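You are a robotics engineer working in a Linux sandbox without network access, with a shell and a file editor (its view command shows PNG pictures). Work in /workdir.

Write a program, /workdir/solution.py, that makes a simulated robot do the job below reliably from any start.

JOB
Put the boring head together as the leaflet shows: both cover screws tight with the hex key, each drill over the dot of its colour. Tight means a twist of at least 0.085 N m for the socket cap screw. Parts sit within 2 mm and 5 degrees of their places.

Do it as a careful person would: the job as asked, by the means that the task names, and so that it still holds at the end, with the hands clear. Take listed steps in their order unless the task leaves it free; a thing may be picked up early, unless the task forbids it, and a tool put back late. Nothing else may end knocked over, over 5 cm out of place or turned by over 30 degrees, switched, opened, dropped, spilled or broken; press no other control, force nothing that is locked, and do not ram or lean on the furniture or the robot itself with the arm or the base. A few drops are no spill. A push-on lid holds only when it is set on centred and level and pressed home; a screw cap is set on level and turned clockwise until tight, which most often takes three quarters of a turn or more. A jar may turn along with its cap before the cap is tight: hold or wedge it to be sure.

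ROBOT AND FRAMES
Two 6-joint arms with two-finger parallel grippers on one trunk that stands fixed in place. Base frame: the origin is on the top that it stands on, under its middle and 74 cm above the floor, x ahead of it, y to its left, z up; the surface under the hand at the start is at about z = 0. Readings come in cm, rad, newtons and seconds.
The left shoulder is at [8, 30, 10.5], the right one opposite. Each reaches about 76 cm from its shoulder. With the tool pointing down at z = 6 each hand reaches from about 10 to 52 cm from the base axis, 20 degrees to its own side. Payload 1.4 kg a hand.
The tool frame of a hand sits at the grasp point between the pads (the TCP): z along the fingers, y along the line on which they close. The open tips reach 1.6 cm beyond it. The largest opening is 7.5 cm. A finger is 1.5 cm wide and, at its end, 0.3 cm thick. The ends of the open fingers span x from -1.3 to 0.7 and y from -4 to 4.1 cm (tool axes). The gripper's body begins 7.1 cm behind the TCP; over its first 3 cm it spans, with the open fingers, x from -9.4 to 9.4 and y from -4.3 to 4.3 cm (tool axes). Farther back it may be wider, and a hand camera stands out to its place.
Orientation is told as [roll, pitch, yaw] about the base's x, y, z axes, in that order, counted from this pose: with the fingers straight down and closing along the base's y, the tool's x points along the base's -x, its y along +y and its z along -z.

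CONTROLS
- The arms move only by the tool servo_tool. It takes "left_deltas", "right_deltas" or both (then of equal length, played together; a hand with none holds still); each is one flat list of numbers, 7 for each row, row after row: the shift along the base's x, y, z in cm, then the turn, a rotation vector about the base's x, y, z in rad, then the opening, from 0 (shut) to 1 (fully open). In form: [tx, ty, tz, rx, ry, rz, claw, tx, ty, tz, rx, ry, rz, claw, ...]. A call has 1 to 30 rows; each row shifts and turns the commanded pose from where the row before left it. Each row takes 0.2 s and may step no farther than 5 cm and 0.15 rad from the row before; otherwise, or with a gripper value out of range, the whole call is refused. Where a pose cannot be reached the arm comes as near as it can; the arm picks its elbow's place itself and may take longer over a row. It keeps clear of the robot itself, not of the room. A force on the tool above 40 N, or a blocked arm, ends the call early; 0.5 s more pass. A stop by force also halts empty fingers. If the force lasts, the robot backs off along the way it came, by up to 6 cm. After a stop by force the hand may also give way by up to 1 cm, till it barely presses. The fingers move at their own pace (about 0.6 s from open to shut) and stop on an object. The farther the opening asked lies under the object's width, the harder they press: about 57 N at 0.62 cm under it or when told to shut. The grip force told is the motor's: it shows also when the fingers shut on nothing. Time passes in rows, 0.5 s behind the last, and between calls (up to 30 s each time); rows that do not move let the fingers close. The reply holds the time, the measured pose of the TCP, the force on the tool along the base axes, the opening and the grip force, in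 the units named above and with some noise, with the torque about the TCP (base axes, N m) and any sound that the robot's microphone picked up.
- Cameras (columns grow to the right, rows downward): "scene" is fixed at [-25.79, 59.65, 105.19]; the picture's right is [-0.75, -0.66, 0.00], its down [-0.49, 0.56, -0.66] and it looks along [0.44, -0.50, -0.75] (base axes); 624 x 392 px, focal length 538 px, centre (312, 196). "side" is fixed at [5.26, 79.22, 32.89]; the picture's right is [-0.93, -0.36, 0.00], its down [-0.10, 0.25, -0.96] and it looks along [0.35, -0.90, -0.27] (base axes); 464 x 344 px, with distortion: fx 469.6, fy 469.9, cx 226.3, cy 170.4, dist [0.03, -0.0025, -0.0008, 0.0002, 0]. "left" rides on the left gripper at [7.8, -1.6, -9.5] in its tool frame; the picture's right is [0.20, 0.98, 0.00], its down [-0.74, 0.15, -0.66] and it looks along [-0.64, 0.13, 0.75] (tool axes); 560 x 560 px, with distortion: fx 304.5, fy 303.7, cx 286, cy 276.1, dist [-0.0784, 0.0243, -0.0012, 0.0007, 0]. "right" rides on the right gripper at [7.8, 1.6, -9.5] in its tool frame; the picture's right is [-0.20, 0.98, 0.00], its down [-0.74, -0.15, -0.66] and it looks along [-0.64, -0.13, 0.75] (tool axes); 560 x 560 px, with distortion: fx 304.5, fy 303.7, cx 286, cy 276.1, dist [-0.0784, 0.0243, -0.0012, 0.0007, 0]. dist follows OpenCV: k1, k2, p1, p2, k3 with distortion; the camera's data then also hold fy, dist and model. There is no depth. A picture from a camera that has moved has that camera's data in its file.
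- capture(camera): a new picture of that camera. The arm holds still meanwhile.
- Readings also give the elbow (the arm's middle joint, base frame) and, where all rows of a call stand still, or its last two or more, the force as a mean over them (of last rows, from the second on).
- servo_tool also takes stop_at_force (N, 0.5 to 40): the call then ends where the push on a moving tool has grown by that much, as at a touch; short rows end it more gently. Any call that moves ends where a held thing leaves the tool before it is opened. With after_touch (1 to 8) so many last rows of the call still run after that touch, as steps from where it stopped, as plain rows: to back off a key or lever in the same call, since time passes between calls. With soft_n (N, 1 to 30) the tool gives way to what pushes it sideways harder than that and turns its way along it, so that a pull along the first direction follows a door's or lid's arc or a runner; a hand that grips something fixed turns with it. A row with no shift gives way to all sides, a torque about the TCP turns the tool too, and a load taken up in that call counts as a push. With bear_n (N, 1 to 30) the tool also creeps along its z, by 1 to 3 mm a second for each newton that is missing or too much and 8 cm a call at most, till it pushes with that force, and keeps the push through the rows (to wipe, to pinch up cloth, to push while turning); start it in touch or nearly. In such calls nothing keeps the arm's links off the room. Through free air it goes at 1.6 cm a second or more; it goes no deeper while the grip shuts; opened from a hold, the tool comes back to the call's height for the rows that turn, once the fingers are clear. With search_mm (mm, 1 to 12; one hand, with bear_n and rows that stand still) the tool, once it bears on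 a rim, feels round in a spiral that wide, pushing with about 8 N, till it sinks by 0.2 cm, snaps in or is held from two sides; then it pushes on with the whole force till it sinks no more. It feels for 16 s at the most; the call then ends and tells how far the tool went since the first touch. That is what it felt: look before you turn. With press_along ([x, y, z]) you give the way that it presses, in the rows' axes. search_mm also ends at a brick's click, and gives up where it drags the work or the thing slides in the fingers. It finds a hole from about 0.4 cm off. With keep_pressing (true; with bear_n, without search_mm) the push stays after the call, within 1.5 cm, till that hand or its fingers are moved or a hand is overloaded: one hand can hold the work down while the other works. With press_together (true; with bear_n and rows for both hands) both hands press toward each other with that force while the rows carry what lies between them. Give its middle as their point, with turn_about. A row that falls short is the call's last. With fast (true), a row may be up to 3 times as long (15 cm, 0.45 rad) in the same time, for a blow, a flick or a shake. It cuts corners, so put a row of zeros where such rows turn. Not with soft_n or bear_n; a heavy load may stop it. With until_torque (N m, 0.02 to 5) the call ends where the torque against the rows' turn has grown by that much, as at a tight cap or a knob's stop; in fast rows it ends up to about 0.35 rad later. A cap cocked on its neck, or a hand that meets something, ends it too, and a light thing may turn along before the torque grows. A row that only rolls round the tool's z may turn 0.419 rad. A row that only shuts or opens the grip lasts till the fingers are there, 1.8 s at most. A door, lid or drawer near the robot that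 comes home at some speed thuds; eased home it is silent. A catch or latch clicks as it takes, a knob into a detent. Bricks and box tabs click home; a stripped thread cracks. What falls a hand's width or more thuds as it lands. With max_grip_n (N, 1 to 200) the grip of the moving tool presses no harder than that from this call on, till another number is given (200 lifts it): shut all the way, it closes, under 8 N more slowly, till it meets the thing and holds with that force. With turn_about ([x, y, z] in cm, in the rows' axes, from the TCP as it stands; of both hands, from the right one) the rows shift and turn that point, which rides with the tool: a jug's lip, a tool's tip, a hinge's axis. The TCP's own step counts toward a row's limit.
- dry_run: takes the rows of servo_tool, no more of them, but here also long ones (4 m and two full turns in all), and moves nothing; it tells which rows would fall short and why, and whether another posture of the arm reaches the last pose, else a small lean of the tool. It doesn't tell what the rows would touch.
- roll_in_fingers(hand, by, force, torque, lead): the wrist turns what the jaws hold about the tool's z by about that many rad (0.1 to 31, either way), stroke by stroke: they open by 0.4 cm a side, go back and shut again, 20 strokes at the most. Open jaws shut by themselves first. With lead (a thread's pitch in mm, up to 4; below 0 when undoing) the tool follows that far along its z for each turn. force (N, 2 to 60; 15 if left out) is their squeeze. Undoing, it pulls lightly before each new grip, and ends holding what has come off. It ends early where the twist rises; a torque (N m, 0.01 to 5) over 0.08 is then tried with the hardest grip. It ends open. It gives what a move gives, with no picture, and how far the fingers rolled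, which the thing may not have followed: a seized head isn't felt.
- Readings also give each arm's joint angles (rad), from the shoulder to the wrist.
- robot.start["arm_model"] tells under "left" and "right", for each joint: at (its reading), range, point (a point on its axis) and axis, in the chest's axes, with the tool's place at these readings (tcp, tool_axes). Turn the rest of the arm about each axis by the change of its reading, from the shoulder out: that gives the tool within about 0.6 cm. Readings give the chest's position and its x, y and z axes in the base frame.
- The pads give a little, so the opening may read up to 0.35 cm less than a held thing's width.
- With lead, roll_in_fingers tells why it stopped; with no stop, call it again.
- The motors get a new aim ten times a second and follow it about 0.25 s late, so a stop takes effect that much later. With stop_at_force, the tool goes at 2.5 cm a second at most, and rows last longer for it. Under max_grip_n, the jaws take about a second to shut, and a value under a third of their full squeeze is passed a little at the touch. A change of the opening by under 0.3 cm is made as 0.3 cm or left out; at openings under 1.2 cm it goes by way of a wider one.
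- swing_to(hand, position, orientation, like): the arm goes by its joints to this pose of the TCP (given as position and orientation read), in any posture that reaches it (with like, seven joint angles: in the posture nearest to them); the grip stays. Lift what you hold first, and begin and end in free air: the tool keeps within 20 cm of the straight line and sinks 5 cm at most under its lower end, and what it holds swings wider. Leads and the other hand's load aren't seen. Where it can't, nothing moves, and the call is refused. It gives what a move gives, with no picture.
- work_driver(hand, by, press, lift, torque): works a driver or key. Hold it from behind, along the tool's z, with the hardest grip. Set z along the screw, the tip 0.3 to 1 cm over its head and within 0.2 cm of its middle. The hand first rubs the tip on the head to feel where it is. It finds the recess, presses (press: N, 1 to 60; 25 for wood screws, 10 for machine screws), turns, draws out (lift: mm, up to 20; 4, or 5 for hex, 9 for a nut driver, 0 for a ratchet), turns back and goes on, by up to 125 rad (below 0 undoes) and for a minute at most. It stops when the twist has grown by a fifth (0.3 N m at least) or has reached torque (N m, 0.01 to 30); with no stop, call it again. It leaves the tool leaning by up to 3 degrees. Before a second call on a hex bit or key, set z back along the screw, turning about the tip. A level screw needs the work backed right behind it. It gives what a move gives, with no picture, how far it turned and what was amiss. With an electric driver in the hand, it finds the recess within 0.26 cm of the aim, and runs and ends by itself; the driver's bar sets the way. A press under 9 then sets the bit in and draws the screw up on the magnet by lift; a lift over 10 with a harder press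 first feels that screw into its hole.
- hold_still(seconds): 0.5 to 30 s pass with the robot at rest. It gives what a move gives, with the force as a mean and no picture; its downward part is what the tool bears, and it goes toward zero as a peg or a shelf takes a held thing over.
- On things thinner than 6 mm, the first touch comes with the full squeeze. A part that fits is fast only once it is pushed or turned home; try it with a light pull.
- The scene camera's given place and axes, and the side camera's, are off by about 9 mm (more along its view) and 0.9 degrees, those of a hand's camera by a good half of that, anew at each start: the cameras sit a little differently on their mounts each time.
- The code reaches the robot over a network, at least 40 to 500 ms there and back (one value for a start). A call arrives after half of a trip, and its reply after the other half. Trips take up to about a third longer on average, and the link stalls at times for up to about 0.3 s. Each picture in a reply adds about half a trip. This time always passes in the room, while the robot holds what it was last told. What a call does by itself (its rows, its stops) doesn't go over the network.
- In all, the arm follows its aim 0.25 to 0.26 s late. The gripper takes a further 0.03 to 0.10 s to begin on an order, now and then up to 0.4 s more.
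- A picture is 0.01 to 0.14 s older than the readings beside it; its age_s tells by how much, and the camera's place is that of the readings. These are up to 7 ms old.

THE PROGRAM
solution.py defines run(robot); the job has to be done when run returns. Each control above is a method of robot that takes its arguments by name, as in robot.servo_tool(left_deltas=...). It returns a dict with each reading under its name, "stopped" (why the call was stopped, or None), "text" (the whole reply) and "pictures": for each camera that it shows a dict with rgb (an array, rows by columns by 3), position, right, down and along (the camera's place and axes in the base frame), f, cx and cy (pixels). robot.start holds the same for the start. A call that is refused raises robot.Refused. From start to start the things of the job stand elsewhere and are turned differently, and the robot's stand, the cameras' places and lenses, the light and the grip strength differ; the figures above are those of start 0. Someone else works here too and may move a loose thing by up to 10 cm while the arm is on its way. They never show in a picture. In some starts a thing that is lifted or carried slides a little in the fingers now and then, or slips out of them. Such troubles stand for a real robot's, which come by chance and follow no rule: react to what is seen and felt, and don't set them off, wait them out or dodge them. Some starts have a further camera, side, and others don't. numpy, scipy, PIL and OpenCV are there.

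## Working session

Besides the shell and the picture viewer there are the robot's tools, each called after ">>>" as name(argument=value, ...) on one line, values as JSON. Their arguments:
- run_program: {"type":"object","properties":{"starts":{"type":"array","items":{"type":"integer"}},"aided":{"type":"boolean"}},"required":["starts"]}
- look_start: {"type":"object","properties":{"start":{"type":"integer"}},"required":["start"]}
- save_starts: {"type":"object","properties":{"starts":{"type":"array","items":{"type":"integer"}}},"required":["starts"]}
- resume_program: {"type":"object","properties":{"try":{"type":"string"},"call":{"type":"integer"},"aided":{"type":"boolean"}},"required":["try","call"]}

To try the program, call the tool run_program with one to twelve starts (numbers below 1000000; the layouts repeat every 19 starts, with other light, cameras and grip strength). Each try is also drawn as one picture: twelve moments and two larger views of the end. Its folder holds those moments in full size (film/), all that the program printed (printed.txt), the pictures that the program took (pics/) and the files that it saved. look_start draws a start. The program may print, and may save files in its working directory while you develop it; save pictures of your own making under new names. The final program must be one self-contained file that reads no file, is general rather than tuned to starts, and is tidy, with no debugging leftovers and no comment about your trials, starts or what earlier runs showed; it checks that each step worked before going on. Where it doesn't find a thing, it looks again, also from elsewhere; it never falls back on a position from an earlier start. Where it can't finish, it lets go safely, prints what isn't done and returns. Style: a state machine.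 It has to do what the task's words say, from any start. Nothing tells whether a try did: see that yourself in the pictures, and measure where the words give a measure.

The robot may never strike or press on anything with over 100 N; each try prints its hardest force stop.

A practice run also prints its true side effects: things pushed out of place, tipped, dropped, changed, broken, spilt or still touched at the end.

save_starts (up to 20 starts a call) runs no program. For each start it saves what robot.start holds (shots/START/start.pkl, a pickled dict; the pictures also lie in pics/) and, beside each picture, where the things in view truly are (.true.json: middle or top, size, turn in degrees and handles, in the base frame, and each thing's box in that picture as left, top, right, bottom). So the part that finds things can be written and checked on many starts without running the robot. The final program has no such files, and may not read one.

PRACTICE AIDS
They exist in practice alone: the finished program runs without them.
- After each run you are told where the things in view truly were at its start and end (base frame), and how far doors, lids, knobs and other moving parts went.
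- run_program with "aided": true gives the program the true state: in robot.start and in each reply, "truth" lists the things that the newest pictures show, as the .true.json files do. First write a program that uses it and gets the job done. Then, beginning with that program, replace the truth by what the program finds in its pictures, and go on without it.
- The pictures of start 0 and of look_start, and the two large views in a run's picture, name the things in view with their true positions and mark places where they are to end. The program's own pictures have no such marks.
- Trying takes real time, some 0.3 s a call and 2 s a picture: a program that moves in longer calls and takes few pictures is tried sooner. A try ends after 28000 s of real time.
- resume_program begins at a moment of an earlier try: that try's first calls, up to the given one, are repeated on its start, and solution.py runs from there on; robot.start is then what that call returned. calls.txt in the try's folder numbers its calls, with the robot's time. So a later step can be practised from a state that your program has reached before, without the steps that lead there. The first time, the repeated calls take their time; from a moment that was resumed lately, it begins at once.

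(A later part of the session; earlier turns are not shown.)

```bash
cd /workdir && cat src/c_*.py src/d_*.py
```

```text
# ---------------------------------------------------------------------------
# Vision: shapes of boxes and rods, fitted to the edges and colours of pictures
# ---------------------------------------------------------------------------

MAT, WOOD, GREEN, BRASS, RED, BLACK, STEEL, WHITE, HOLE, YELLOW, FINGER, BACKGROUND, DOT, UNKNOWN = range(14)

# Mean and spread of log(red / blue), log greenness and log brightness, with the mat's tint taken out.
COLOURS = {
    MAT: ((-0.52, 0.00, 0.0), (0.11, 0.05, 0.45)),
    WOOD: ((0.46, 0.00, 0.4), (0.17, 0.06, 0.60)),
    GREEN: ((0.03, 0.28, 0.0), (0.16, 0.09, 0.70)),
    BRASS: ((1.10, 0.30, -0.1), (0.42, 0.17, 0.70)),
    RED: ((1.10, -0.65, -0.4), (0.45, 0.25, 0.60)),
    BLACK: ((-0.15, 0.00, -1.3), (0.33, 0.08, 0.36)),
    STEEL: ((-0.03, 0.00, -0.1), (0.20, 0.06, 0.75)),
    WHITE: ((0.02, 0.00, 0.4), (0.14, 0.06, 0.50)),
    HOLE: ((0.10, 0.00, -1.0), (0.40, 0.12, 0.80)),
    YELLOW: ((1.60, 0.65, 0.2), (0.50, 0.22, 0.50)),
    FINGER: ((0.08, 0.00, -0.8), (0.16, 0.06, 0.42)),
}
QUARTER_TURN = np.array([[0.0, 1.0], [-1.0, 0.0]])
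BORDER = 30
FAR = 1e4
BACKDROP_SIZE = 50      # a solid larger than this is backdrop: its edges aren't used


class Picture:
    """A camera's picture without its distortion, with a likelihood map for each material."""

    def __init__(self, data, usual_tint=None):
        rows, cols = data["rgb"].shape[:2]
        self.f = float(data["f"])
        self.centre = np.array([data["cx"], data["cy"]], float) + BORDER
        given = np.array([[data["f"], 0, data["cx"]], [0, data.get("fy", data["f"]), data["cy"]], [0, 0, 1]], float)
        plain = np.array([[self.f, 0, self.centre[0]], [0, self.f, self.centre[1]], [0, 0, 1]])
        size = (cols + 2 * BORDER, rows + 2 * BORDER)
        mx, my = cv2.initUndistortRectifyMap(given, np.array(data.get("dist", np.zeros(5)), float), None, plain, size, cv2.CV_32FC1)
        self.rgb = cv2.remap(data["rgb"].astype(np.float32), mx - 0.5, my - 0.5, cv2.INTER_CUBIC, borderMode=cv2.BORDER_REPLICATE).clip(0, 255)
        # How far each pixel sees: nothing outside the frame, and no farther than the fingers where they are in the way.
        self.sight = np.where((mx > 2) & (my > 2) & (mx < cols - 2) & (my < rows - 2), FAR, 0).astype(np.float32)
        axes = np.array([data["right"], data["down"], data["along"]]).T
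        self.pose = shift_by(data["position"]) @ turn_by(rotvec(axes))
        self.trusted = False    # whether the pose is good enough to measure things by
        self.classify(usual_tint)

    def classify(self, usual_tint):
        """Takes the tint from the mat where enough of it shows, and rates every pixel for each material."""
        r, g, b = cv2.split(np.log(cv2.GaussianBlur(self.rgb, (0, 0), 0.7) + 12))
        colour = np.array([r - b, g - (r + b) / 2, (r + g + b) / 3])
        coarse = colour[:, ::4, ::4][:, self.sight[::4, ::4] > 0]
        mat = coarse[:, (coarse[0] < -0.3) & (abs(coarse[1]) < 0.15) & (coarse[2] > 4.0)]
        if mat.shape[1] > (20 if usual_tint is None else 300):
            self.tint = np.median(mat, 1) - COLOURS[MAT][0]
        else:
            self.tint = np.array([0, 0, 4.8]) if usual_tint is None else usual_tint
        self.likelihood = np.full((UNKNOWN + 1,) + r.shape, 0.5, np.float32)
        for material, (mean, spread) in COLOURS.items():
            off = 1 + sum(np.square((c - float(m)) / s) for c, m, s in zip(colour, mean + self.tint, spread)) / 8
            self.likelihood[material] = 1 / (off * off * off)
        self.likelihood[BACKGROUND] = np.square(np.square(1 - self.likelihood[FINGER]))
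        self.likelihood[DOT] = np.maximum(self.likelihood[RED], self.likelihood[BLACK])

    @property
    def eye(self):
        return self.pose[:3, 3]

    def project(self, points):
        local = apply(inv(self.pose), points)
        return local[..., :2] / np.maximum(local[..., 2:], 1e-3) * self.f + self.centre

    def rays(self, pixels):
        flat = (np.asarray(pixels, float) - self.centre) / self.f
        return unit(np.concatenate([flat, np.ones(flat.shape[:-1] + (1,))], -1)) @ self.pose[:3, :3].T

    def on_plane(self, pixels, height):
        rays = self.rays(pixels)
        return self.eye + rays * ((height - self.eye[2]) / np.minimum(rays[..., 2], -1e-3))[..., None]

    def index(self, pixels):
        rows, cols = self.sight.shape
        return np.rint(pixels[..., 1].clip(0, rows - 1)).astype(int), np.rint(pixels[..., 0].clip(0, cols - 1)).astype(int)

    def shows(self, pixels, distance):
        return self.sight[self.index(pixels)] > distance

    def rate(self, pixels, materials):
        return self.likelihood[(materials,) + self.index(pixels)]


def box(x, y, z, material):
    ranges = np.array([x, y, z], float)
    return False, shift(*ranges.mean(1)), np.diff(ranges)[:, 0] / 2, material


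def rod(radius, z0, z1, material):
    return True, shift(z=(z0 + z1) / 2), np.array([radius, radius, (z1 - z0) / 2]), material


def disc(radius, centre, material, facing=np.eye(4), layer=1):
    """A round mark or the mouth of a hole, lying on a face."""
    return True, shift(*centre) @ facing, np.array([radius, radius, 0.002 * layer]), material


def rounded_box(half, radius, material):
    """A box about the origin, with rods for its rounded edges."""
    solids, inner = [box(*[(0.3 * radius - h, h - 0.3 * radius) for h in half], material)], np.array(half) - radius
    for axis, facing in enumerate((ry(math.pi / 2), rx(math.pi / 2), np.eye(4))):
        for signs in ((0, 1, 1), (0, 1, -1), (0, -1, 1), (0, -1, -1)):
            solids.append((True, shift_by(inner * np.roll(signs, axis)) @ facing, np.array([radius, radius, inner[axis]]), material))
    return solids


class Shape:
    """Boxes and rods in one frame: casts rays at them and lists points along their edges."""

    def __init__(self, solids):
        self.solids = solids
        self.round = np.array([s[0] for s in solids])
        self.frames = np.array([s[1] for s in solids])
        self.sizes = np.array([s[2] for s in solids])
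        self.materials = np.array([s[3] for s in solids] + [UNKNOWN])

    def placed(self, T):
        return [(kind, T @ frame, size, material) for kind, frame, size, material in self.solids]

    def cast(self, origin, rays):
        """For each ray: the distance to the first solid, that solid (-1 for none) and its face."""
        R = self.frames[:, :3, :3]
        o = np.einsum("mi,mij->mj", origin - self.frames[:, :3, 3], R)[:, :, None].astype(np.float32)
        d = (R.transpose(0, 2, 1) @ rays.T).astype(np.float32)
        d[abs(d) < 1e-7] = 1e-7
        half = self.sizes[:, :, None].astype(np.float32) / abs(d)
        enter, leave = -o / d - half, -o / d + half
        k = self.round
        a = d[k, 0] ** 2 + d[k, 1] ** 2
        middle = -(o[k, 0] * d[k, 0] + o[k, 1] * d[k, 1]) / a
        chord = (self.sizes[k, :1] ** 2 - (o[k, 0] + middle * d[k, 0]) ** 2 - (o[k, 1] + middle * d[k, 1]) ** 2) / a
        chord = np.sign(chord) * np.sqrt(abs(chord))
        enter[k, 0] = enter[k, 1] = middle - chord
        leave[k, 0] = leave[k, 1] = middle + chord
        first = enter.max(1)
        first[(first > leave.min(1)) | (first < 0)] = FAR
        solid, each = first.argmin(0), np.arange(len(rays))
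        distance = first[solid, each]
        return distance, np.where(distance < FAR, solid, -1), enter[solid, :, each].argmax(1)

    def distance(self, points, limit):
        """How far points are from the nearest solid, up to a limit; below zero inside it."""
        flat = points.reshape(-1, 3)
        nearest = np.full(len(flat), float(limit))
        x, y, z = np.ascontiguousarray(flat.T)
        for is_round, frame, size, _ in self.solids:
            if size.min() < 0.02:
                continue
            centre, reach = frame[:3, 3], abs(frame[:3, :3]) @ size + limit
            near = np.flatnonzero(abs(y - centre[1]) < reach[1])
            near = near[(abs(x[near] - centre[0]) < reach[0]) & (abs(z[near] - centre[2]) < reach[2])]
            if len(near):
                local = abs((flat[near] - centre) @ frame[:3, :3])
                if is_round:
                    local = np.c_[np.hypot(local[:, 0], local[:, 1]), local[:, 2]]
                beyond = local - size[-local.shape[1]:]
                nearest[near] = np.minimum(nearest[near], norm(np.maximum(beyond, 0)) + np.minimum(beyond.max(1), 0))
        return nearest.reshape(points.shape[:-1])

    @cached_property
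    def fixed_edges(self):
        """Rows of a point on an edge, in units of its solid's size, the edge's tangent and the solid's number."""
        rows = []
        for k, (is_round, _, size, _) in enumerate(self.solids):
            if is_round:
                a = np.linspace(0, 2 * math.pi, int(np.clip(size[0] * 45, 16, 60)), endpoint=False)
                for end in (1, -1)[: 1 + (size[2] > 0.02)]:
                    rows.append(np.c_[np.cos(a), np.sin(a), a * 0 + end, -np.sin(a), np.cos(a), a * 0, a * 0 + k])
            elif size.max() < BACKDROP_SIZE:
                for axis in range(3):
                    count = int(min(size[axis] * 2 / 0.3, 90))
                    for u, v in ((1, 1), (1, -1), (-1, 1), (-1, -1)) * (count > 0):
                        row = np.zeros((count, 7))
                        row[:, axis] = (np.arange(count) + 0.5) * 2 / count - 1
                        row[:, (axis + 1) % 3], row[:, (axis + 2) % 3], row[:, 3 + axis], row[:, 6] = u, v, 1, k
                        rows.append(row)
        return np.vstack(rows)

    @cached_property
    def outline(self):
        return self.place_rows(self.fixed_edges)[0]

    def place_rows(self, rows):
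        k = rows[:, 6].astype(int)
        R = self.frames[k, :3, :3]
        return np.einsum("nij,nj->ni", R, rows[:, :3] * self.sizes[k]) + self.frames[k, :3, 3], np.einsum("nij,nj->ni", R, rows[:, 3:6])

    def edges(self, eye):
        """Points on the edges and on the rods' outlines as seen from eye, with their tangents."""
        rows = [self.fixed_edges]
        for k in np.flatnonzero(self.round & (self.sizes[:, 2] > 0.1)):
            x, y, _ = apply(inv(self.frames[k]), eye)
            if math.hypot(x, y) > self.sizes[k, 0]:
                count = max(2, int(self.sizes[k, 2] * 2 / 0.09))
                z = (np.arange(count) + 0.5) * 2 / count - 1
                for side in (-1, 1):
                    a = math.atan2(y, x) + side * math.acos(self.sizes[k, 0] / math.hypot(x, y))
                    rows.append(np.c_[z * 0 + math.cos(a), z * 0 + math.sin(a), z, z * 0, z * 0, z * 0 + 1, z * 0 + k])
        return self.place_rows(np.vstack(rows))

    def visible_edges(self, picture, T, others):
        """The edge points that stand out clearly in a picture, their normals there and the materials on their two sides."""
        eye = picture.eye
        points, tangents = self.edges(apply(inv(T), eye))
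        world = apply(T, points)
        pixels, depth = picture.project(world), norm(world - eye)
        along = picture.project(world + 0.01 * tangents @ T[:3, :3].T) - pixels
        keep = np.flatnonzero(picture.shows(pixels, depth) & (norm(along) > 0.02))
        scene = Shape(self.placed(T) + list(others))
        keep = keep[scene.cast(eye, unit(world[keep] - eye))[0] > depth[keep] - 0.04]
        across = unit(along[keep]) @ QUARTER_TURN
        probes = pixels[keep] + np.array([-2.2, -0.4, 0.4, 2.2])[:, None, None] * across
        distance, solid, face = (a.reshape(4, -1) for a in scene.cast(eye, picture.rays(probes.reshape(-1, 2))))
        material = np.where(picture.shows(probes, distance - 1), scene.materials[solid], FINGER)
        look = np.where(material == FINGER, -1, material * 3 + face * (material != YELLOW))
        step = abs(distance[1] - distance[2]) > 0.05 * depth[keep]
        clear = ((look[1] != look[2]) | step) & (look[0] == look[1]) & (look[2] == look[3])
        clear &= (material[1] != UNKNOWN) | (material[2] != UNKNOWN)
        clear &= picture.shows(probes[0], depth[keep]) & picture.shows(probes[3], depth[keep])
        return points[keep[clear]], across[clear], material[1:3, clear]


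class EdgeMatches:
    """The edge points of a shape that a picture should show, each with the picture's edges near it."""

    def __init__(self, picture, shape, T, others, reach):
        self.picture = picture
        self.points, self.across, self.sides = shape.visible_edges(picture, T, others)
        self.pixels = picture.project(apply(T, self.points))
        if len(self.points):
            self.search(reach)

    def search(self, reach):
        """Finds the steps in colour across each edge and rates them by the materials on their two sides."""
        picture = self.picture
        s = np.arange(-reach - 1.5, reach + 1.6, 0.5)
        line = self.pixels[:, None] + s[None, :, None] * self.across[:, None]
        along = self.across[:, None, ::-1] * [1, -1]
        profile = sum(cv2.remap(picture.rgb, (line + k * along).astype(np.float32), None, cv2.INTER_LINEAR) for k in (-1, 0, 1)) / 3
        profile = cv2.GaussianBlur(profile, (5, 1), 0.9)
        slope = norm(profile[:, 2:] - profile[:, :-2])
        before, peak, after = slope[:, :-2], slope[:, 1:-1], slope[:, 2:]
        self.offsets = s[2:-2] + 0.25 * (after - before) / np.maximum(2 * peak - before - after, 1e-3)
        line, side = line[:, 2:-2], 2.0 * self.across[:, None]
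        fits = picture.rate(line - side, self.sides[0][:, None]) * picture.rate(line + side, self.sides[1][:, None])
        strength = peak ** 2 / (peak ** 2 + 12.0 ** 2)
        self.weights = ((peak > before) & (peak >= after) & picture.shows(line, 0)) * strength * fits / (fits + 0.02)
        self.offsets[self.weights == 0] = 0

    def pull(self, T, sigma):
        """How far, in pixels, each point has to go to meet its edge, and how sure that is."""
        gone = ((self.picture.project(apply(T, self.points)) - self.pixels) * self.across).sum(1)
        gaps = self.offsets - gone[:, None]
        weights = self.weights * np.exp(-0.5 * (gaps / sigma) ** 2)
        total = weights.sum(1)
        return (weights * gaps).sum(1) / (total + 1e-9), total / (total + 0.15)

    def jacobian(self, T, pivot):
        camera = self.picture.pose
        world = apply(T, self.points)
        local = apply(inv(camera), world)
        g = np.c_[self.across, -(self.across * local[:, :2]).sum(1) / local[:, 2]] * (self.picture.f / local[:, 2:])
        g = g @ camera[:3, :3].T
        return np.c_[g, np.cross(world - pivot, g)]


@dataclass
class Fit:
    pose: np.ndarray
    covariance: np.ndarray      # of a twist about the fit's pivot
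    support: float              # share of the expected edge points that were found
    count: int                  # number of expected edge points
    strain: float               # distance from the first guess, in its standard deviations
    matches: list


def fit_edges(shape, guess, freedom, pivot, pictures, others=(), sigmas=(4.0, 2.0, 1.0)):
< truncated lines 284-298 >
...* (0.5 + sure.sum() / 150))
                information = information + J.T @ (J * sure[:, None])
                gradient = gradient + J.T @ (gaps * sure)
            x = x + np.linalg.solve(information, gradient)
            T = twisted(guess, freedom @ x, pivot)
    sure = np.concatenate([m.pull(T, 0.7)[1] for m in matches] + [np.zeros(0)])
    support = float(sure.sum() / max(len(sure), 1))
    return Fit(T, freedom @ np.linalg.inv(information) @ freedom.T, support, len(sure), norm(x), matches)


def fit_colours(shape, guess, freedom, pivot, picture, others=()):
    """Rough search for the pose at which the faces of a shape lie on their colours in a picture."""
    rows, cols = picture.sight.shape
    rays, eye = picture.rays(np.mgrid[-40:cols + 40:6, -40:rows + 40:6].reshape(2, -1).T), picture.eye
    scene = Shape(shape.placed(guess) + list(others))
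    distance, solid, _ = scene.cast(eye, rays)
    keep = (solid < len(shape.solids)) & (scene.materials[solid] != UNKNOWN)
    points, materials = (eye + rays * distance[:, None])[keep], scene.materials[solid[keep]]
    if len(points) < 50:
        return guess
    random = np.random.default_rng(0)
    keep = random.random(len(points)) < np.where(materials <= WOOD, 600, 250) / np.bincount(materials)[materials]
    points, materials = points[keep], materials[keep]
    rating = np.where(picture.sight < FAR, np.float32(-0.15), np.minimum(np.log((picture.likelihood + 0.03) * 5), 0))
    for layer in rating:
        layer[:] = cv2.GaussianBlur(layer, (0, 0), 2.0)
    mean, spread = np.zeros(freedom.shape[1]), np.eye(freedom.shape[1])
    for _ in range(16):
        trials = random.multivariate_normal(mean, spread, 400)
        pixels = picture.project(apply(twisted(np.eye(4), trials @ freedom.T, pivot), points))
        scores = rating[(materials,) + picture.index(pixels)].sum(1) - 1.5 * (trials ** 2).sum(1)
        best = trials[np.argsort(scores)[-50:]]
        spread = 0.85 * (best - mean).T @ (best - mean) / len(best) + 0.15 * spread
        mean = best.mean(0)
    return twisted(guess, freedom @ mean, pivot)


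# ---------------------------------------------------------------------------
# The kit, in its own frame: the origin is on the table under the middle of the housing
# ---------------------------------------------------------------------------

MAT_X, MAT_Y, MAT_TOP = (-16.0, 16.0), (-41.5, 38.4), 0.9
POCKET_FLOOR, BODY_TOP, COVER_THICKNESS = 3.14, 4.1, 0.8
BUSHINGS = [8.0 - 3.2 * k for k in range(6)]
SCREW_HOLES = [11.2, -11.2]
PIN_HOLE = -14.4
DOTS = np.array([(-2.9, y, 2.8) for y in BUSHINGS])
SPINDLE_RACK = [(x, y) for x in (-4.6, 2.0) for y in (18.6, 24.8, 31.0)]
DRILL_RACK = [(x, y) for x in (-3.0, 2.0) for y in (-23.0, -27.4, -31.8)]
SCREW_BLOCK = [(-10.0, 1.0), (-10.0, 5.5)]
PIN_BLOCK, KEY_BLOCK = (-10.0, -6.5), (10.5, -27.0)
COVER_STRIPS = shift(10.8, 0.0, 1.8)


def kit_shape():
    def block(at, half_x, half_y, top):
        return box((at[0] - half_x, at[0] + half_x), (at[1] - half_y, at[1] + half_y), (MAT_TOP, top), WOOD)

    solids = [
        box((-50, 40), (-70, 70), (-4, 0), WOOD),
        box(MAT_X, MAT_Y, (0, MAT_TOP), WOOD), box(MAT_X, MAT_Y, (MAT_TOP, MAT_TOP + 0.01), MAT),
        box((-3.76, 3.76), (-16.17, 13.13), (MAT_TOP, 1.4), GREEN), box((-1.58, 1.58), (-15.78, -12.6), (1.4, BODY_TOP), GREEN),
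        box((-2.9, 2.9), (-12.6, 12.6), (1.4, POCKET_FLOOR), STEEL), box((-2.902, -2.9), (-10.03, 10.03), (1.87, 3.73), WHITE),
        block((-1.3, 24.8), 5.1, 8.0, 2.1), block((-0.5, -27.4), 3.8, 5.7, 2.5), block(KEY_BLOCK, 1.6, 1.6, 3.9),
        block(PIN_BLOCK, 1.3, 1.3, 2.3), block((-10.0, 3.25), 1.3, 3.55, 2.1),
        disc(0.41, (0, PIN_HOLE, BODY_TOP), HOLE), disc(0.45, (*PIN_BLOCK, 2.3), HOLE)]
    for side in (-1, 1):
        solids += [box(sorted((1.9 * side, 2.9 * side)), (-12.6, 12.6), (POCKET_FLOOR, BODY_TOP), STEEL),
                   box((-1.9, 1.9), sorted((9.9 * side, 12.6 * side)), (POCKET_FLOOR, BODY_TOP), STEEL),
                   block((10.8, 6.4 * side), 3.3, 0.4, 1.8)]
    for y, dot in zip(BUSHINGS, DOTS):
        solids += [disc(0.75, (0, y, POCKET_FLOOR), BRASS), disc(0.48, (0, y, POCKET_FLOOR), HOLE, layer=2),
                   disc(0.69, dot, DOT, ry(math.pi / 2), layer=2)]
    solids += [disc(0.29, (0, y, BODY_TOP), HOLE) for y in SCREW_HOLES]
    solids += [disc(0.53, (*at, 2.1), HOLE) for at in SPINDLE_RACK] + [disc(0.33, (*at, 2.1), HOLE) for at in SCREW_BLOCK]
    return Shape(solids)


KIT = kit_shape()
LEAFLET = Shape([box((0, 0.4), (-24, 22), (0, 34), UNKNOWN)]).placed(shift(17.6) @ ry(0.45))
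ROBOT_FEET = (Shape([rod(5.5, 0, 70, FINGER)]).solids
              + [solid for y in (-30, 30) for solid in Shape([rod(5.0, 0, 14, FINGER), box((-4, 4), (-10.5, 10.5), (0, 0.6), FINGER)]).placed(shift(6, y))])


LEANS = np.radians(np.arange(-105, 106, 7.5))


@dataclass(eq=False)
class Grip:
    """A way to take a part between the fingers."""
    height: float       # where along its axis they take it
    width: float        # its width there
    pads: tuple         # the points between the fingers, as x and z of the tool, that may meet this place
    turns: tuple = (np.eye(4),)     # how the part may be turned, with the fingers closing along y
    leans: tuple = tuple(LEANS)     # how the tool may lean about that line
    spare: float = 1.2  # how much wider than the part the fingers open
    cost: float = 0.0

    @property
    def holds(self):
        """The poses that the part may have in the tool frame."""
        return np.array([shift(x, 0, z) @ DOWN @ ry(lean) @ turn @ shift(z=-self.height)
                         for lean in self.leans for x, z in self.pads for turn in self.turns])

    @property
    def opening(self):
        return min(self.width + self.spare, FULL_OPENING)


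@dataclass(eq=False)
class Place:
    """A pose for a part, and how deep it then sits in a hole."""
    pose: np.ndarray
    depth: float = 0.0


@dataclass(eq=False)
class Kind:
    """A kind of part. Its frame has the origin at the middle of its foot and z up its axis, as it stands in its place."""
    name: str
    count: int
    shape: Shape
    colour: int         # the material by which it is spotted
    tilts: tuple        # the tilts of its axis at which it can rest on a flat top, the likeliest first
    stopover_tilts: tuple
    sockets: list       # the places in which the racks hold it
    grips: list
    lift: float = 3.6   # how far straight up from a place the hand begins and ends
    is_round: bool = True

    def resting(self, tilt, heading, place):
        """Its pose at rest on a top, with its middle over a place."""
        T = rz(heading) @ ry(tilt)
        points = apply(T, self.shape.outline)
        middle = apply(T, self.middle)
        return shift(place[0] - middle[0], place[1] - middle[1], place[2] - points[:, 2].min()) @ T

    @cached_property
    def length(self):
        return float(self.shape.outline[:, 2].max())

    @property
    def middle(self):
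        return UP * self.length / 2


def sockets(spots, floor, top):
    return [Place(shift(*spot, floor), top - floor) for spot in spots]


def drill_kind(name, colour):
    shape = Shape([rod(0.49, 0, 2.55, STEEL), rod(0.34, 2.55, 5.25, colour), rod(0.39, 5.25, 5.45, STEEL), rod(0.08, 5.45, 5.7, STEEL)])
    return Kind(name, 3, shape, colour, (0, 1.6), (0, 1.6), sockets(DRILL_RACK, 1.2, 2.5), [Grip(4.4, 0.8, ((0, 0.3), (0, 1.15)))])


CROSSWISE = (rz(math.pi / 2), rz(-math.pi / 2))
SCREW_PADS = ((0, 1.25), (0.3, 1.35), (-0.3, 1.35))
# Held by its handle, the key has its axis through the wrist's centre, so that the arm stays put while it turns the key.
HANDLE_GRIP = Grip(8.2, 1.35, ((-1.5, -2.5),), CROSSWISE, (0.2,), spare=2.0)

SPINDLE = Kind(
    "spindle", 6, Shape([rod(0.49, 0, 1.08, STEEL), rod(1.66, 1.08, 1.84, BRASS), rod(0.79, 1.84, 5.17, STEEL), disc(0.49, (0, 0, 5.17), HOLE)]),
    BRASS, (0, 0.78, 1.78), (0, 0.78), sockets(SPINDLE_RACK, 1.1, 2.1), [Grip(3.9, 1.57, ((0, 0.3), (0, 0.9)))])
COVER = Kind(
    "cover", 1, Shape([box((-2.72, 2.72), (-12.5, 12.5), (0, COVER_THICKNESS), STEEL)]
                      + [disc(0.81, (0, y, COVER_THICKNESS), HOLE) for y in BUSHINGS] + [disc(0.3, (0, y, COVER_THICKNESS), HOLE) for y in SCREW_HOLES]),
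    STEEL, (0,), (), [Place(COVER_STRIPS)], [Grip(0.45, 5.44, ((0, 1.25), (0.3, 1.25)), CROSSWISE, spare=2.0)], lift=4.0, is_round=False)
SCREW = Kind(
    "screw", 2, Shape([rod(0.275, 0.04, 1.4, BLACK), rod(0.47, 1.4, 1.97, BLACK)]),
    BLACK, (1.4, 0.7, math.pi), (1.4,), sockets(SCREW_BLOCK, 0.9, 2.1),
    [Grip(1.7, 1.0, SCREW_PADS),
     Grip(1.0, 2.05, SCREW_PADS, [rz(a) @ ry(1.4) for a in (math.pi / 2, -math.pi / 2)], LEANS[8:21], spare=0.9, cost=2.0)])
KEY = Kind(
    "key", 1, Shape([rod(0.28, 0, 7.4, STEEL)] + Shape(rounded_box((0.8, 3.6, 0.8), 0.3, YELLOW)).placed(shift(z=8.2))),
    YELLOW, (1.5,), (), sockets([KEY_BLOCK], 1.1, 3.9) + sockets(SCREW_BLOCK, 0.9, 2.1),
    [HANDLE_GRIP, Grip(5.5, 0.55, ((0, 1.1),), (rz(0), rz(math.pi)), cost=3.0)], lift=5.8, is_round=False)
RED_DRILL, BLACK_DRILL = drill_kind("red drill", RED), drill_kind("black drill", BLACK)
PIN = Kind(
    "index pin", 1, Shape([rod(0.375, 0, 1.83, BRASS), rod(0.68, 1.83, 3.45, BRASS), rod(0.22, 3.45, 4.9, BRASS)]),
    BRASS, (0, 1.42, 1.85), (1.42,), sockets([PIN_BLOCK], 0.9, 2.3),
    [Grip(2.75, 1.36, ((0, 0.9), (0, 1.1))), Grip(4.3, 0.5, ((0, 1.1),), cost=2.0)])
KINDS = (SPINDLE, COVER, SCREW, KEY, RED_DRILL, BLACK_DRILL, PIN)

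SPINDLE_PLACES = sockets([(0, y) for y in BUSHINGS[::-1]], 2.08, POCKET_FLOOR)
COVER_PLACE = Place(shift(z=BODY_TOP), 3.15)
SCREW_PLACES = sockets([(0, y) for y in SCREW_HOLES], 4.0, BODY_TOP + COVER_THICKNESS)
TIGHT_SCREW_FOOT = 3.5
DRILL_PLACES = sockets([(0, y) for y in BUSHINGS], 4.85, 7.25)
PIN_PLACE = Place(shift(0, PIN_HOLE, 2.27), 1.83)


@dataclass(eq=False)
class Part:
    kind: Kind
    pose: np.ndarray
    seen_from: float = math.inf     # the distance from which its pose was measured
    place: Place = None     # where it is seated, once it is
    doubts: int = 0         # how many pictures in a row have not shown it there
    tight: bool = False

    @property
    def solids(self):
        return self.kind.shape.placed(self.pose)

    @property
    def middle(self):
        return apply(self.pose, self.kind.middle)


# ---------------------------------------------------------------------------
# The gripper, in the tool frame; a finger's y counts outward from its inner face
# ---------------------------------------------------------------------------

FULL_OPENING = 7.5
# Cross-sections of a finger from its tip to its root: z, x of its front and back edges, x of its ridge, and its thickness there.
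FINGER_SECTIONS = ((1.6, 0.55, -0.48, 0.6, 0.26), (0.2, 0.7, -1.75, 0.6, 0.5), (-1.96, 0.95, -3.7, 0.6, 1.1),
                   (-3.6, 1.15, -6.0, 0.6, 1.85), (-5.3, 1.3, -10.5, 0.6, 3.0))
FINGER_OUTLINE = np.array([(-3.7, 0.13, -1.96), (-1.75, 0, 0.2), (-0.48, 0, 1.58), (0.53, 0.01, 1.6),
                           (0.61, 0.26, 1.6), (0.61, 0.75, -1.13), (0.61, 1.6, -3.18)])
FINGER_OUTLINE_POINTS = (20, 20, 10, 4, 30, 30)
FINGER_CORNERS = np.array([[(front, 0, z), (ridge, thick, z), (back, 0.15 + thick * 0.25, z), (back, 0, z)]
                           for z, front, back, ridge, thick in FINGER_SECTIONS])
WRIST_BALLS = np.array([(3.5, 0, 0, 4.0), (7.0, 0, 0, 4.0), (0, 0, 7.4, 5.0), (0, 0, 0, 4.5)])


def both_fingers(points, width):
    points = points + (0, width / 2, 0)
    return np.array([points, points * (1, -1, 1)])


def finger_skin():
    """Points on a finger's surface, closer together toward its tip, each with the berth that it should be given."""
    rows = []
    for lower, upper, spacing in zip(FINGER_CORNERS, FINGER_CORNERS[1:], (0.45, 0.7, 1.0, 1.3)):
        for ring in np.linspace(lower, upper, math.ceil((lower[0, 2] - upper[0, 2]) / spacing), endpoint=False):
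            for a, b in zip(ring, np.roll(ring, -1, 0)):
                rows.extend(np.linspace(a, b, math.ceil(norm(b - a) / spacing), endpoint=False))
    points = np.array(rows)
    return points, np.interp(-points[:, 2], (-1.6, 0, 5), (0, 0.08, 0.5))


FINGER_SKIN, FINGER_BERTH = finger_skin()


def gripper_balls(width, mount):
    """Balls, as rows of x, y, z and radius, that cover the fingers, the gripper's body and its camera."""
    fingers = np.c_[both_fingers(FINGER_SKIN, width).reshape(-1, 3), np.tile(FINGER_BERTH, 2)]
    rail = [(x, y, -6.6, 1.7) for x in np.linspace(-10, 0.3, 6) for y in np.linspace(-1, 1, 6) * max(4.3, width / 2 + 2)]
    motor = [(-4.4, 0, z, 3.8) for z in (-10, -13)]
    camera = [(*point, 2.1) for point in np.linspace((0, 0, -9.5), mount[:3, 3] + (0.7, 0, -0.8), 5)]
    return np.vstack([fingers, rail, motor, camera])


def hide_behind_gripper(picture, width):
    """Shortens the sight of a picture, whose pose is in the tool frame, where the gripper is in the way."""
    rows, cols = picture.sight.shape
    rays = picture.rays(np.moveaxis(np.mgrid[0.5:rows:2, 0.5:cols:2][::-1], 0, -1)).astype(np.float32)
    sight = np.full(rays.shape[:2], FAR, np.float32)
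    pieces = [both_fingers(FINGER_CORNERS[k:k + 2].reshape(-1, 3), width) for k in range(len(FINGER_CORNERS) - 1)]
    body = np.array([(x, y, z) for x in (-11, 1.4) for y in (-8, 8) for z in (-8, -5.0)])
    for corners in [finger for pair in pieces for finger in pair] + [body]:
        pixels = picture.project(corners) / 2
        (u0, v0), (u1, v1) = pixels.min(0).clip(0).astype(int), pixels.max(0).clip(0, FAR).astype(int) + 2
        planes = ConvexHull(corners).equations
        toward = rays[v0:v1, u0:u1] @ planes[:, :3].T + 1e-9
        meets = -(planes[:, :3] @ picture.eye + planes[:, 3]) / toward
        enter, leave = np.where(toward < 0, meets, 0).max(-1), np.where(toward > 0, meets, FAR).min(-1)
        sight[v0:v1, u0:u1] = np.minimum(sight[v0:v1, u0:u1], np.where(enter < leave, enter, FAR))
    sight = cv2.resize(cv2.erode(sight, np.ones((3, 3))), (cols, rows), interpolation=cv2.INTER_NEAREST)
    picture.sight = np.minimum(picture.sight, sight)


class FingerOutline:
    """The edges of the two fingers that the hand's own camera sees against the background."""

    def __init__(self, width):
        steps = np.concatenate([k + (np.arange(n) + 0.5) / n for k, n in enumerate(FINGER_OUTLINE_POINTS)])
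        k = steps.astype(int)
        tangents = FINGER_OUTLINE[k + 1] - FINGER_OUTLINE[k]
        self.points = both_fingers(FINGER_OUTLINE[k] + tangents * (steps - k)[:, None], width).reshape(-1, 3)
        self.tangents = np.vstack([tangents, tangents * (-1, 1, -1)])

    def visible_edges(self, picture, T, others):
        world = apply(T, self.points)
        along = picture.project(world + 0.01 * self.tangents @ T[:3, :3].T) - picture.project(world)
        return self.points, unit(along) @ QUARTER_TURN, np.array([[BACKGROUND], [FINGER]]).repeat(len(world), 1)
```

```bash
cd /workdir && sed -n 275,305p src/c_*.py; cat src/e_*.py src/f_*.py
```

```text
    pose: np.ndarray
    covariance: np.ndarray      # of a twist about the fit's pivot
    support: float              # share of the expected edge points that were found
    count: int                  # number of expected edge points
    strain: float               # distance from the first guess, in its standard deviations
    matches: list


def fit_edges(shape, guess, freedom, pivot, pictures, others=(), sigmas=(4.0, 2.0, 1.0)):
    """Moves a shape until its edges lie on those of the pictures.

    The columns of freedom are the twists about pivot that it may make, each one standard deviation long.
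    """
    x, T = np.zeros(freedom.shape[1]), guess
    information, matches = np.eye(len(x)), []
    for sigma in sigmas:
        matches = [EdgeMatches(p, shape, T, others, math.ceil(2.5 * sigma + 1)) for p in pictures]
        matches = [m for m in matches if len(m.points)]
        for _ in range(6):
            information, gradient = np.eye(len(x)), -x
            for m in matches:
                gaps, sure = m.pull(T, sigma)
                J = m.jacobian(T, pivot + (freedom @ x)[:3]) @ freedom
                sure = sure / (sigma ** 2 * (0.5 + sure.sum() / 150))
                information = information + J.T @ (J * sure[:, None])
                gradient = gradient + J.T @ (gaps * sure)
            x = x + np.linalg.solve(information, gradient)
            T = twisted(guess, freedom @ x, pivot)
    sure = np.concatenate([m.pull(T, 0.7)[1] for m in matches] + [np.zeros(0)])
    support = float(sure.sum() / max(len(sure), 1))
    return Fit(T, freedom @ np.linalg.inv(information) @ freedom.T, support, len(sure), norm(x), matches)
# ---------------------------------------------------------------------------
# A hand: its readings, its moves and its camera
# ---------------------------------------------------------------------------

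ROWS_PER_CALL = 30


class Trouble(Exception):
    """A step did not go as it should."""


class Hand:
    def __init__(self, robot, name, kit_in_base):
        self.robot, self.name = robot, name
        self.joints, self.ways = None, np.zeros(6)
        self.note(robot.start)
        self.aim = self.joints      # where the arm comes to rest on average, for what it has been told so far
        self.claw = self.width / FULL_OPENING
        self.held = None        # the part between the fingers, with its pose in the tool frame
        picture = Picture(robot.start["pictures"][name])
        self.tint, self.mount_freedom, self.mount_fits = picture.tint, spreads(0.4, 0.007), 0
        picture.pose = inv(self.reading) @ picture.pose
        self.calibration = Calibration(inv(kit_in_base) @ SHOULDERS[name], picture.pose)
        self.find_fingers(picture)

    def note(self, reply):
        self.reply = reply
        roll, pitch, yaw = reply[self.name + "_orientation"]
        self.reading = shift_by(reply[self.name + "_position"]) @ rz(yaw) @ ry(pitch) @ rx(roll) @ DOWN
        joints = inverse(inv(SHOULDERS[self.name]) @ self.reading)
        if self.joints is not None:
            self.ways = np.clip(self.ways + (joints - self.joints) / 0.004, -1, 1)
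        self.joints = joints
        self.width = reply[self.name + "_gripper_width"]

    @property
    def pose(self):
        return self.calibration.tool(self.joints, self.ways)

    def as_read(self, direction):
        """A direction in the kit's frame, in the axes of the robot's rows."""
        return (self.reading @ inv(self.pose))[:3, :3] @ direction

    def send(self, steps, **options):
        rows = np.c_[steps, np.full(len(steps), self.claw)]
        self.note(self.robot.servo_tool(**{self.name + "_deltas": rows.ravel().tolist()}, **options))
        if self.reply["stopped"]:
            self.aim = self.joints
        return self.reply["stopped"]

    def drive(self, path, step=3.5, turn=0.12, touching=False, **options):
        """Moves through a dense path of joint angles. Tells why it stopped, if it did.

        Each move ends a little off by chance, so a short one only counts in part toward where the arm is aimed.
        """
        path = np.vstack([self.aim, path])
        poses = forward(path)
        steps = difference(poses[1:], poses[:-1])
        progress = np.r_[0, np.cumsum(np.maximum(norm(steps[:, :3]) / step, norm(steps[:, 3:]) / turn) + 1e-9)]
        marks = np.linspace(0, progress[-1], math.ceil(progress[-1]) + 1)
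        poses = forward(np.array([np.interp(marks, progress, column) for column in path.T]).T)
        steps = difference(poses[1:], poses[:-1])
        for first in range(0, len(steps), ROWS_PER_CALL):
            if self.send(steps[first:first + ROWS_PER_CALL], **options):
                return self.reply["stopped"]
        trust = 0 if touching else np.interp(abs(path[-1] - path[0]).max(), (0.02, 0.5), (0.35, 1))
        self.aim = path[-1] + trust * (self.joints - path[-1])
        return None

    def joints_for(self, T):
        """The joint angles for a tool pose, which leans outward, about the foot of a held part, if the arm can't reach it otherwise."""
        outward = apply(rz(self.calibration.joints(T)[0]), (0, -1, 0))
        pivot = (T @ self.held.pose if self.held else T)[:3, 3]
        options = self.calibration.joints(twisted(T, np.linspace(0, 0.3, 31)[:, None] * np.r_[0, 0, 0, outward], pivot), self.ways)
        margins = np.minimum(joint_margin(options), 0.03)
        if margins.max() < -0.02:
            raise Trouble(f"the {self.name} arm is at the end of its reach")
        return options[np.argmax(margins - np.linspace(0, 0.03, 31))]

    def slide(self, target, step=2.0, **options):
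        """Moves the tool along a straight line."""
        start = self.calibration.tool(self.aim, self.ways)
        poses = twisted(start, np.linspace(0, 1, 9)[1:, None] * difference(target, start), start[:3, 3])
        return self.drive([self.joints_for(T) for T in poses], step, **options)

    def move_to(self, target, **options):
        if self.slide(target, **options):
            raise Trouble(f"the {self.name} hand was stopped")

    def settle(self, target, tolerance, tries=4):
        """Corrects the tool's pose until the TCP, or the foot of the held part, is where the target puts it."""
        target, point = self.calibration.tool(self.joints_for(target), self.ways), self.held.pose if self.held else np.eye(4)
        for _ in range(tries):
            gap = difference(target @ point, self.pose @ point)
            if norm(gap[:3] * (1, 1, 0.6)) < tolerance and norm(gap[3:]) < 0.02:
                return
            self.move_to(target)

    def open_to(self, width, **options):
        self.claw = min(width / FULL_OPENING, 1.0)
        self.send(np.zeros((1, 6)), **options)

    def balls(self, width=None):
        """Balls that cover the hand and what it holds, in the tool frame."""
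        balls = gripper_balls(self.width if width is None else width, self.calibration.mount)
        if self.held and width is None:
            points = apply(self.held.pose, self.held.kind.shape.outline[::3])
            balls = np.vstack([balls, np.c_[points, np.zeros(len(points))]])
        return balls

    def find_fingers(self, picture):
        """Refines the camera's place on the hand from the outline of the fingers."""
        sigmas = (16, 8, 4, 2, 1) if self.mount_fits == 0 else (2, 1)
        fit = fit_edges(FingerOutline(self.width), np.eye(4), self.mount_freedom, picture.eye, [picture], sigmas=sigmas)
        if fit.support > 0.6:
            picture.pose = self.calibration.mount = inv(fit.pose) @ picture.pose
            self.mount_freedom = np.linalg.cholesky(fit.covariance + spreads(0.003, 0.0002) ** 2)
            self.mount_fits += 1

    def capture(self):
        """A new picture, with its pose in the tool frame."""
        picture = Picture(self.robot.capture(camera=self.name)["pictures"][self.name], self.tint)
        self.tint, picture.pose = picture.tint, self.calibration.mount
        if self.mount_fits < 6 and not self.held:
            self.find_fingers(picture)
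        hide_behind_gripper(picture, self.width)
        return picture


# ---------------------------------------------------------------------------
# Planning: ways through the room, and grasps that serve at both ends of a carry
# ---------------------------------------------------------------------------

BERTH = 2.0             # kept from everything on the way, where the two ends allow it
JOINT_RESERVE = 0.07
CARRY_COST = 2.5


def clearance(room, hand, joints, balls, limit=BERTH):
    """How far, up to a limit, the hand and its wrist stay from everything in the room, for rows of joint angles."""
    tools, small = hand.calibration.tool(joints), balls[:, 3] < 1
    large = np.concatenate([apply(tools, balls[~small, :3]), apply(hand.calibration.wrist(joints), WRIST_BALLS[:, :3])], -2)
    radii = np.r_[balls[~small, 3], WRIST_BALLS[:, 3]]
    return np.minimum((room.distance(apply(tools, balls[small, :3]), limit + 0.5) - balls[small, 3]).min(-1),
                      (room.distance(large, limit + radii.max()) - radii).min(-1))


def sweep(joints):
    """How far the hand has gone at each point of a path of joint angles."""
    corners = apply(forward(joints), [(0, 0, 2), (8, 0, -10), (-9, 0, -6)])
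    return np.r_[0, np.cumsum(norm(np.diff(corners, axis=0)).max(1))]


def densify(corners, spacing=0.8):
    legs = [np.linspace(a, b, math.ceil(sweep(np.linspace(a, b, 5))[-1] / spacing) + 1)[1:] for a, b in zip(corners, corners[1:])]
    return np.vstack([corners[0]] + legs)


def raised(joints, height):
    """Joint angles with the tool higher up, leaning outward as far as the arm needs for it."""
    T = shift(z=height) @ forward(joints)
    outward = apply(rz(joints[0]), (0, -1, 0))
    options = inverse(twisted(T, np.linspace(0, 0.6, 13)[:, None] * np.r_[0, 0, 0, outward], T[:3, 3]))
    good = np.flatnonzero(joint_margin(options) > min(JOINT_RESERVE, joint_margin(joints) - 1e-6))
    return options[good[0]] if len(good) else joints - (0, height / 45, 0, 0, 0, 0)


def find_route(room, hand, goal):
    """A path of joint angles from where the hand is to a goal, as short as a good berth allows."""
    start, balls = hand.aim, hand.balls()
    ends = clearance(room, hand, np.array([start, goal]), balls)
    heights = (0, 2, 4, 7, 11)
    options = [[start, raised(start, a), raised(goal, b), goal] for a in heights for b in heights]
    options += [[start, raised(start, a), raised((start + goal) / 2, b), raised(goal, a), goal] for a in heights[1:] for b in (8, 14, 20)]
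    random = np.random.default_rng(0)
    for _ in range(60):
        via = raised((start + goal) / 2, 8) + random.normal(0, 0.3, 6)
        options.append([start, raised(start, random.choice(heights)), via.clip(JOINTS_LOW + 0.1, JOINTS_HIGH - 0.1),
                        raised(goal, random.choice(heights)), goal])
    best, best_cost = None, math.inf
    for k, corners in enumerate(options):
        if best is not None and k >= len(options) - 60 and best_cost < 1.5 * sweep(best)[-1]:
            break
        if sweep(np.array(corners))[-1] > best_cost:
            continue
        path = densify(corners)
        gone = sweep(path)
        if gone[-1] < best_cost:
            clear = clearance(room, hand, path, balls)
            wanted = np.minimum(BERTH, np.minimum(ends[0] + 0.35 * gone, ends[1] + 0.35 * (gone[-1] - gone)))
            cost = gone[-1] + 25 * np.maximum(wanted - clear, 0).sum()
            if cost < best_cost and (clear > np.minimum(wanted - 0.25, wanted / 2)).all():
                best, best_cost = path, cost
    if best is None:
        raise Trouble(f"the {hand.name} hand finds no clear way")
    return best


def aligned(kind, T, like):
    """The pose T of a part, spun about its axis to come as near as it can to the pose like."""
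    if kind.is_round:
        return shift_by(T[:3, 3]) @ turn_onto(like[:3, 2], T[:3, 2]) @ shift_by(-like[:3, 3]) @ like
    return T


def spins(kind, T):
    """A part's pose in each of the spins about its axis in which the fingers may hold it, closing along its y."""
    if not kind.is_round:
        return T[None]
    tilt = float(angle(T[:3, 2], UP))
    level = shift_by(T[:3, 3]) @ rz(math.atan2(T[1, 2], T[0, 2])) @ ry(tilt)
    return level @ rz(np.arange(0, 2 * math.pi, math.pi / 12 if math.sin(tilt) < 0.3 else math.pi))


def holds_of(kind):
    """The poses in the tool frame in which a part can be held, with the tool leaning more or less off its axis."""
    return np.array([shift(x, 0, z) @ DOWN @ ry(lean) @ grip for lean in kind.leans for x, z in kind.pads for grip in kind.grips])


def station_costs(room, hand, kind, poses, holds):
    """The cost of taking or leaving a part with each hold at each pose; infinite where the arm can't or the hand would touch."""
    tools = poses @ inv(holds)[:, None]
    joints = hand.calibration.joints(shift(z=np.linspace(0, 3.2, 3))[:, None, None] @ tools)
    margin = joint_margin(joints).min(0)
    balls = hand.balls(kind.opening)
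    lowest = (apply(tools, balls[::5, :3])[..., 2] - balls[::5, 3]).min(-1)
    good = (margin > JOINT_RESERVE) & (tools[..., 2, 2] < -0.3) & (lowest > 0)
    costs = np.full(margin.shape, np.inf)
    if good.any():
        joints, room = joints[:, good], Shape(room.solids + kind.shape.placed(poses[0]))
        clear = clearance(room, hand, joints[0], balls, 0.6)
        clear[clear > 0] = np.minimum(clear[clear > 0], clearance(room, hand, joints[1:, clear > 0], balls, 0.6).min(0))
        cost = (5 * np.maximum(0.3 - margin[good], 0) + 3 * np.maximum(0.5 - clear, 0) + np.arccos(-tools[good][:, 2, 2]) ** 2
                + 0.3 * joints[0, :, 4] ** 2 + 0.1 * joints[0, :, 5] ** 2)
        costs[good] = np.where(clear > 0.02, cost, np.inf)
    return costs


@dataclass(eq=False)
class Carry:
    """One hand takes a part at one pose and leaves it at another, with the part's pose in the tool frame in between."""
    hand: Hand
    hold: np.ndarray
    take: np.ndarray
    put: np.ndarray
    cost: float


def plan_carries(room, hands, kind, start, goal, stopovers):
    """The cheapest chain of carries that takes a part from its start to a goal, by way of stopovers if that is better."""
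    holds = holds_of(kind)

    def station(T):
        poses = spins(kind, T)
        return poses, np.array([station_costs(room, hand, kind, poses, holds) for hand in hands])

    def carry(a, b):
        costs = a[1].min(2) + b[1].min(2)
        hand, hold = np.unravel_index(costs.argmin(), costs.shape)
        return Carry(hands[hand], holds[hold], a[0][a[1][hand, hold].argmin()], b[0][b[1][hand, hold].argmin()], costs.min() + CARRY_COST)

    def total(chain):
        return sum(link.cost for link in chain)

    first, last = station(start), station(goal)
    chains = [[carry(first, last)]]
    if total(chains[0]) > 2 * CARRY_COST + 1 and np.isfinite(first[1]).any():
        between = [station(T) for T in stopovers]
        inward, outward = [carry(first, s) for s in between], [carry(s, last) for s in between]
        chains += [list(pair) for pair in zip(inward, outward)]
        chains += [[to_a, carry(a, b), from_b] for a, to_a in zip(between, inward) if to_a.cost < math.inf
                   for b, from_b in zip(between, outward) if from_b.cost < math.inf]
    best = min(chains, key=total)
    return best if total(best) < math.inf else None
```

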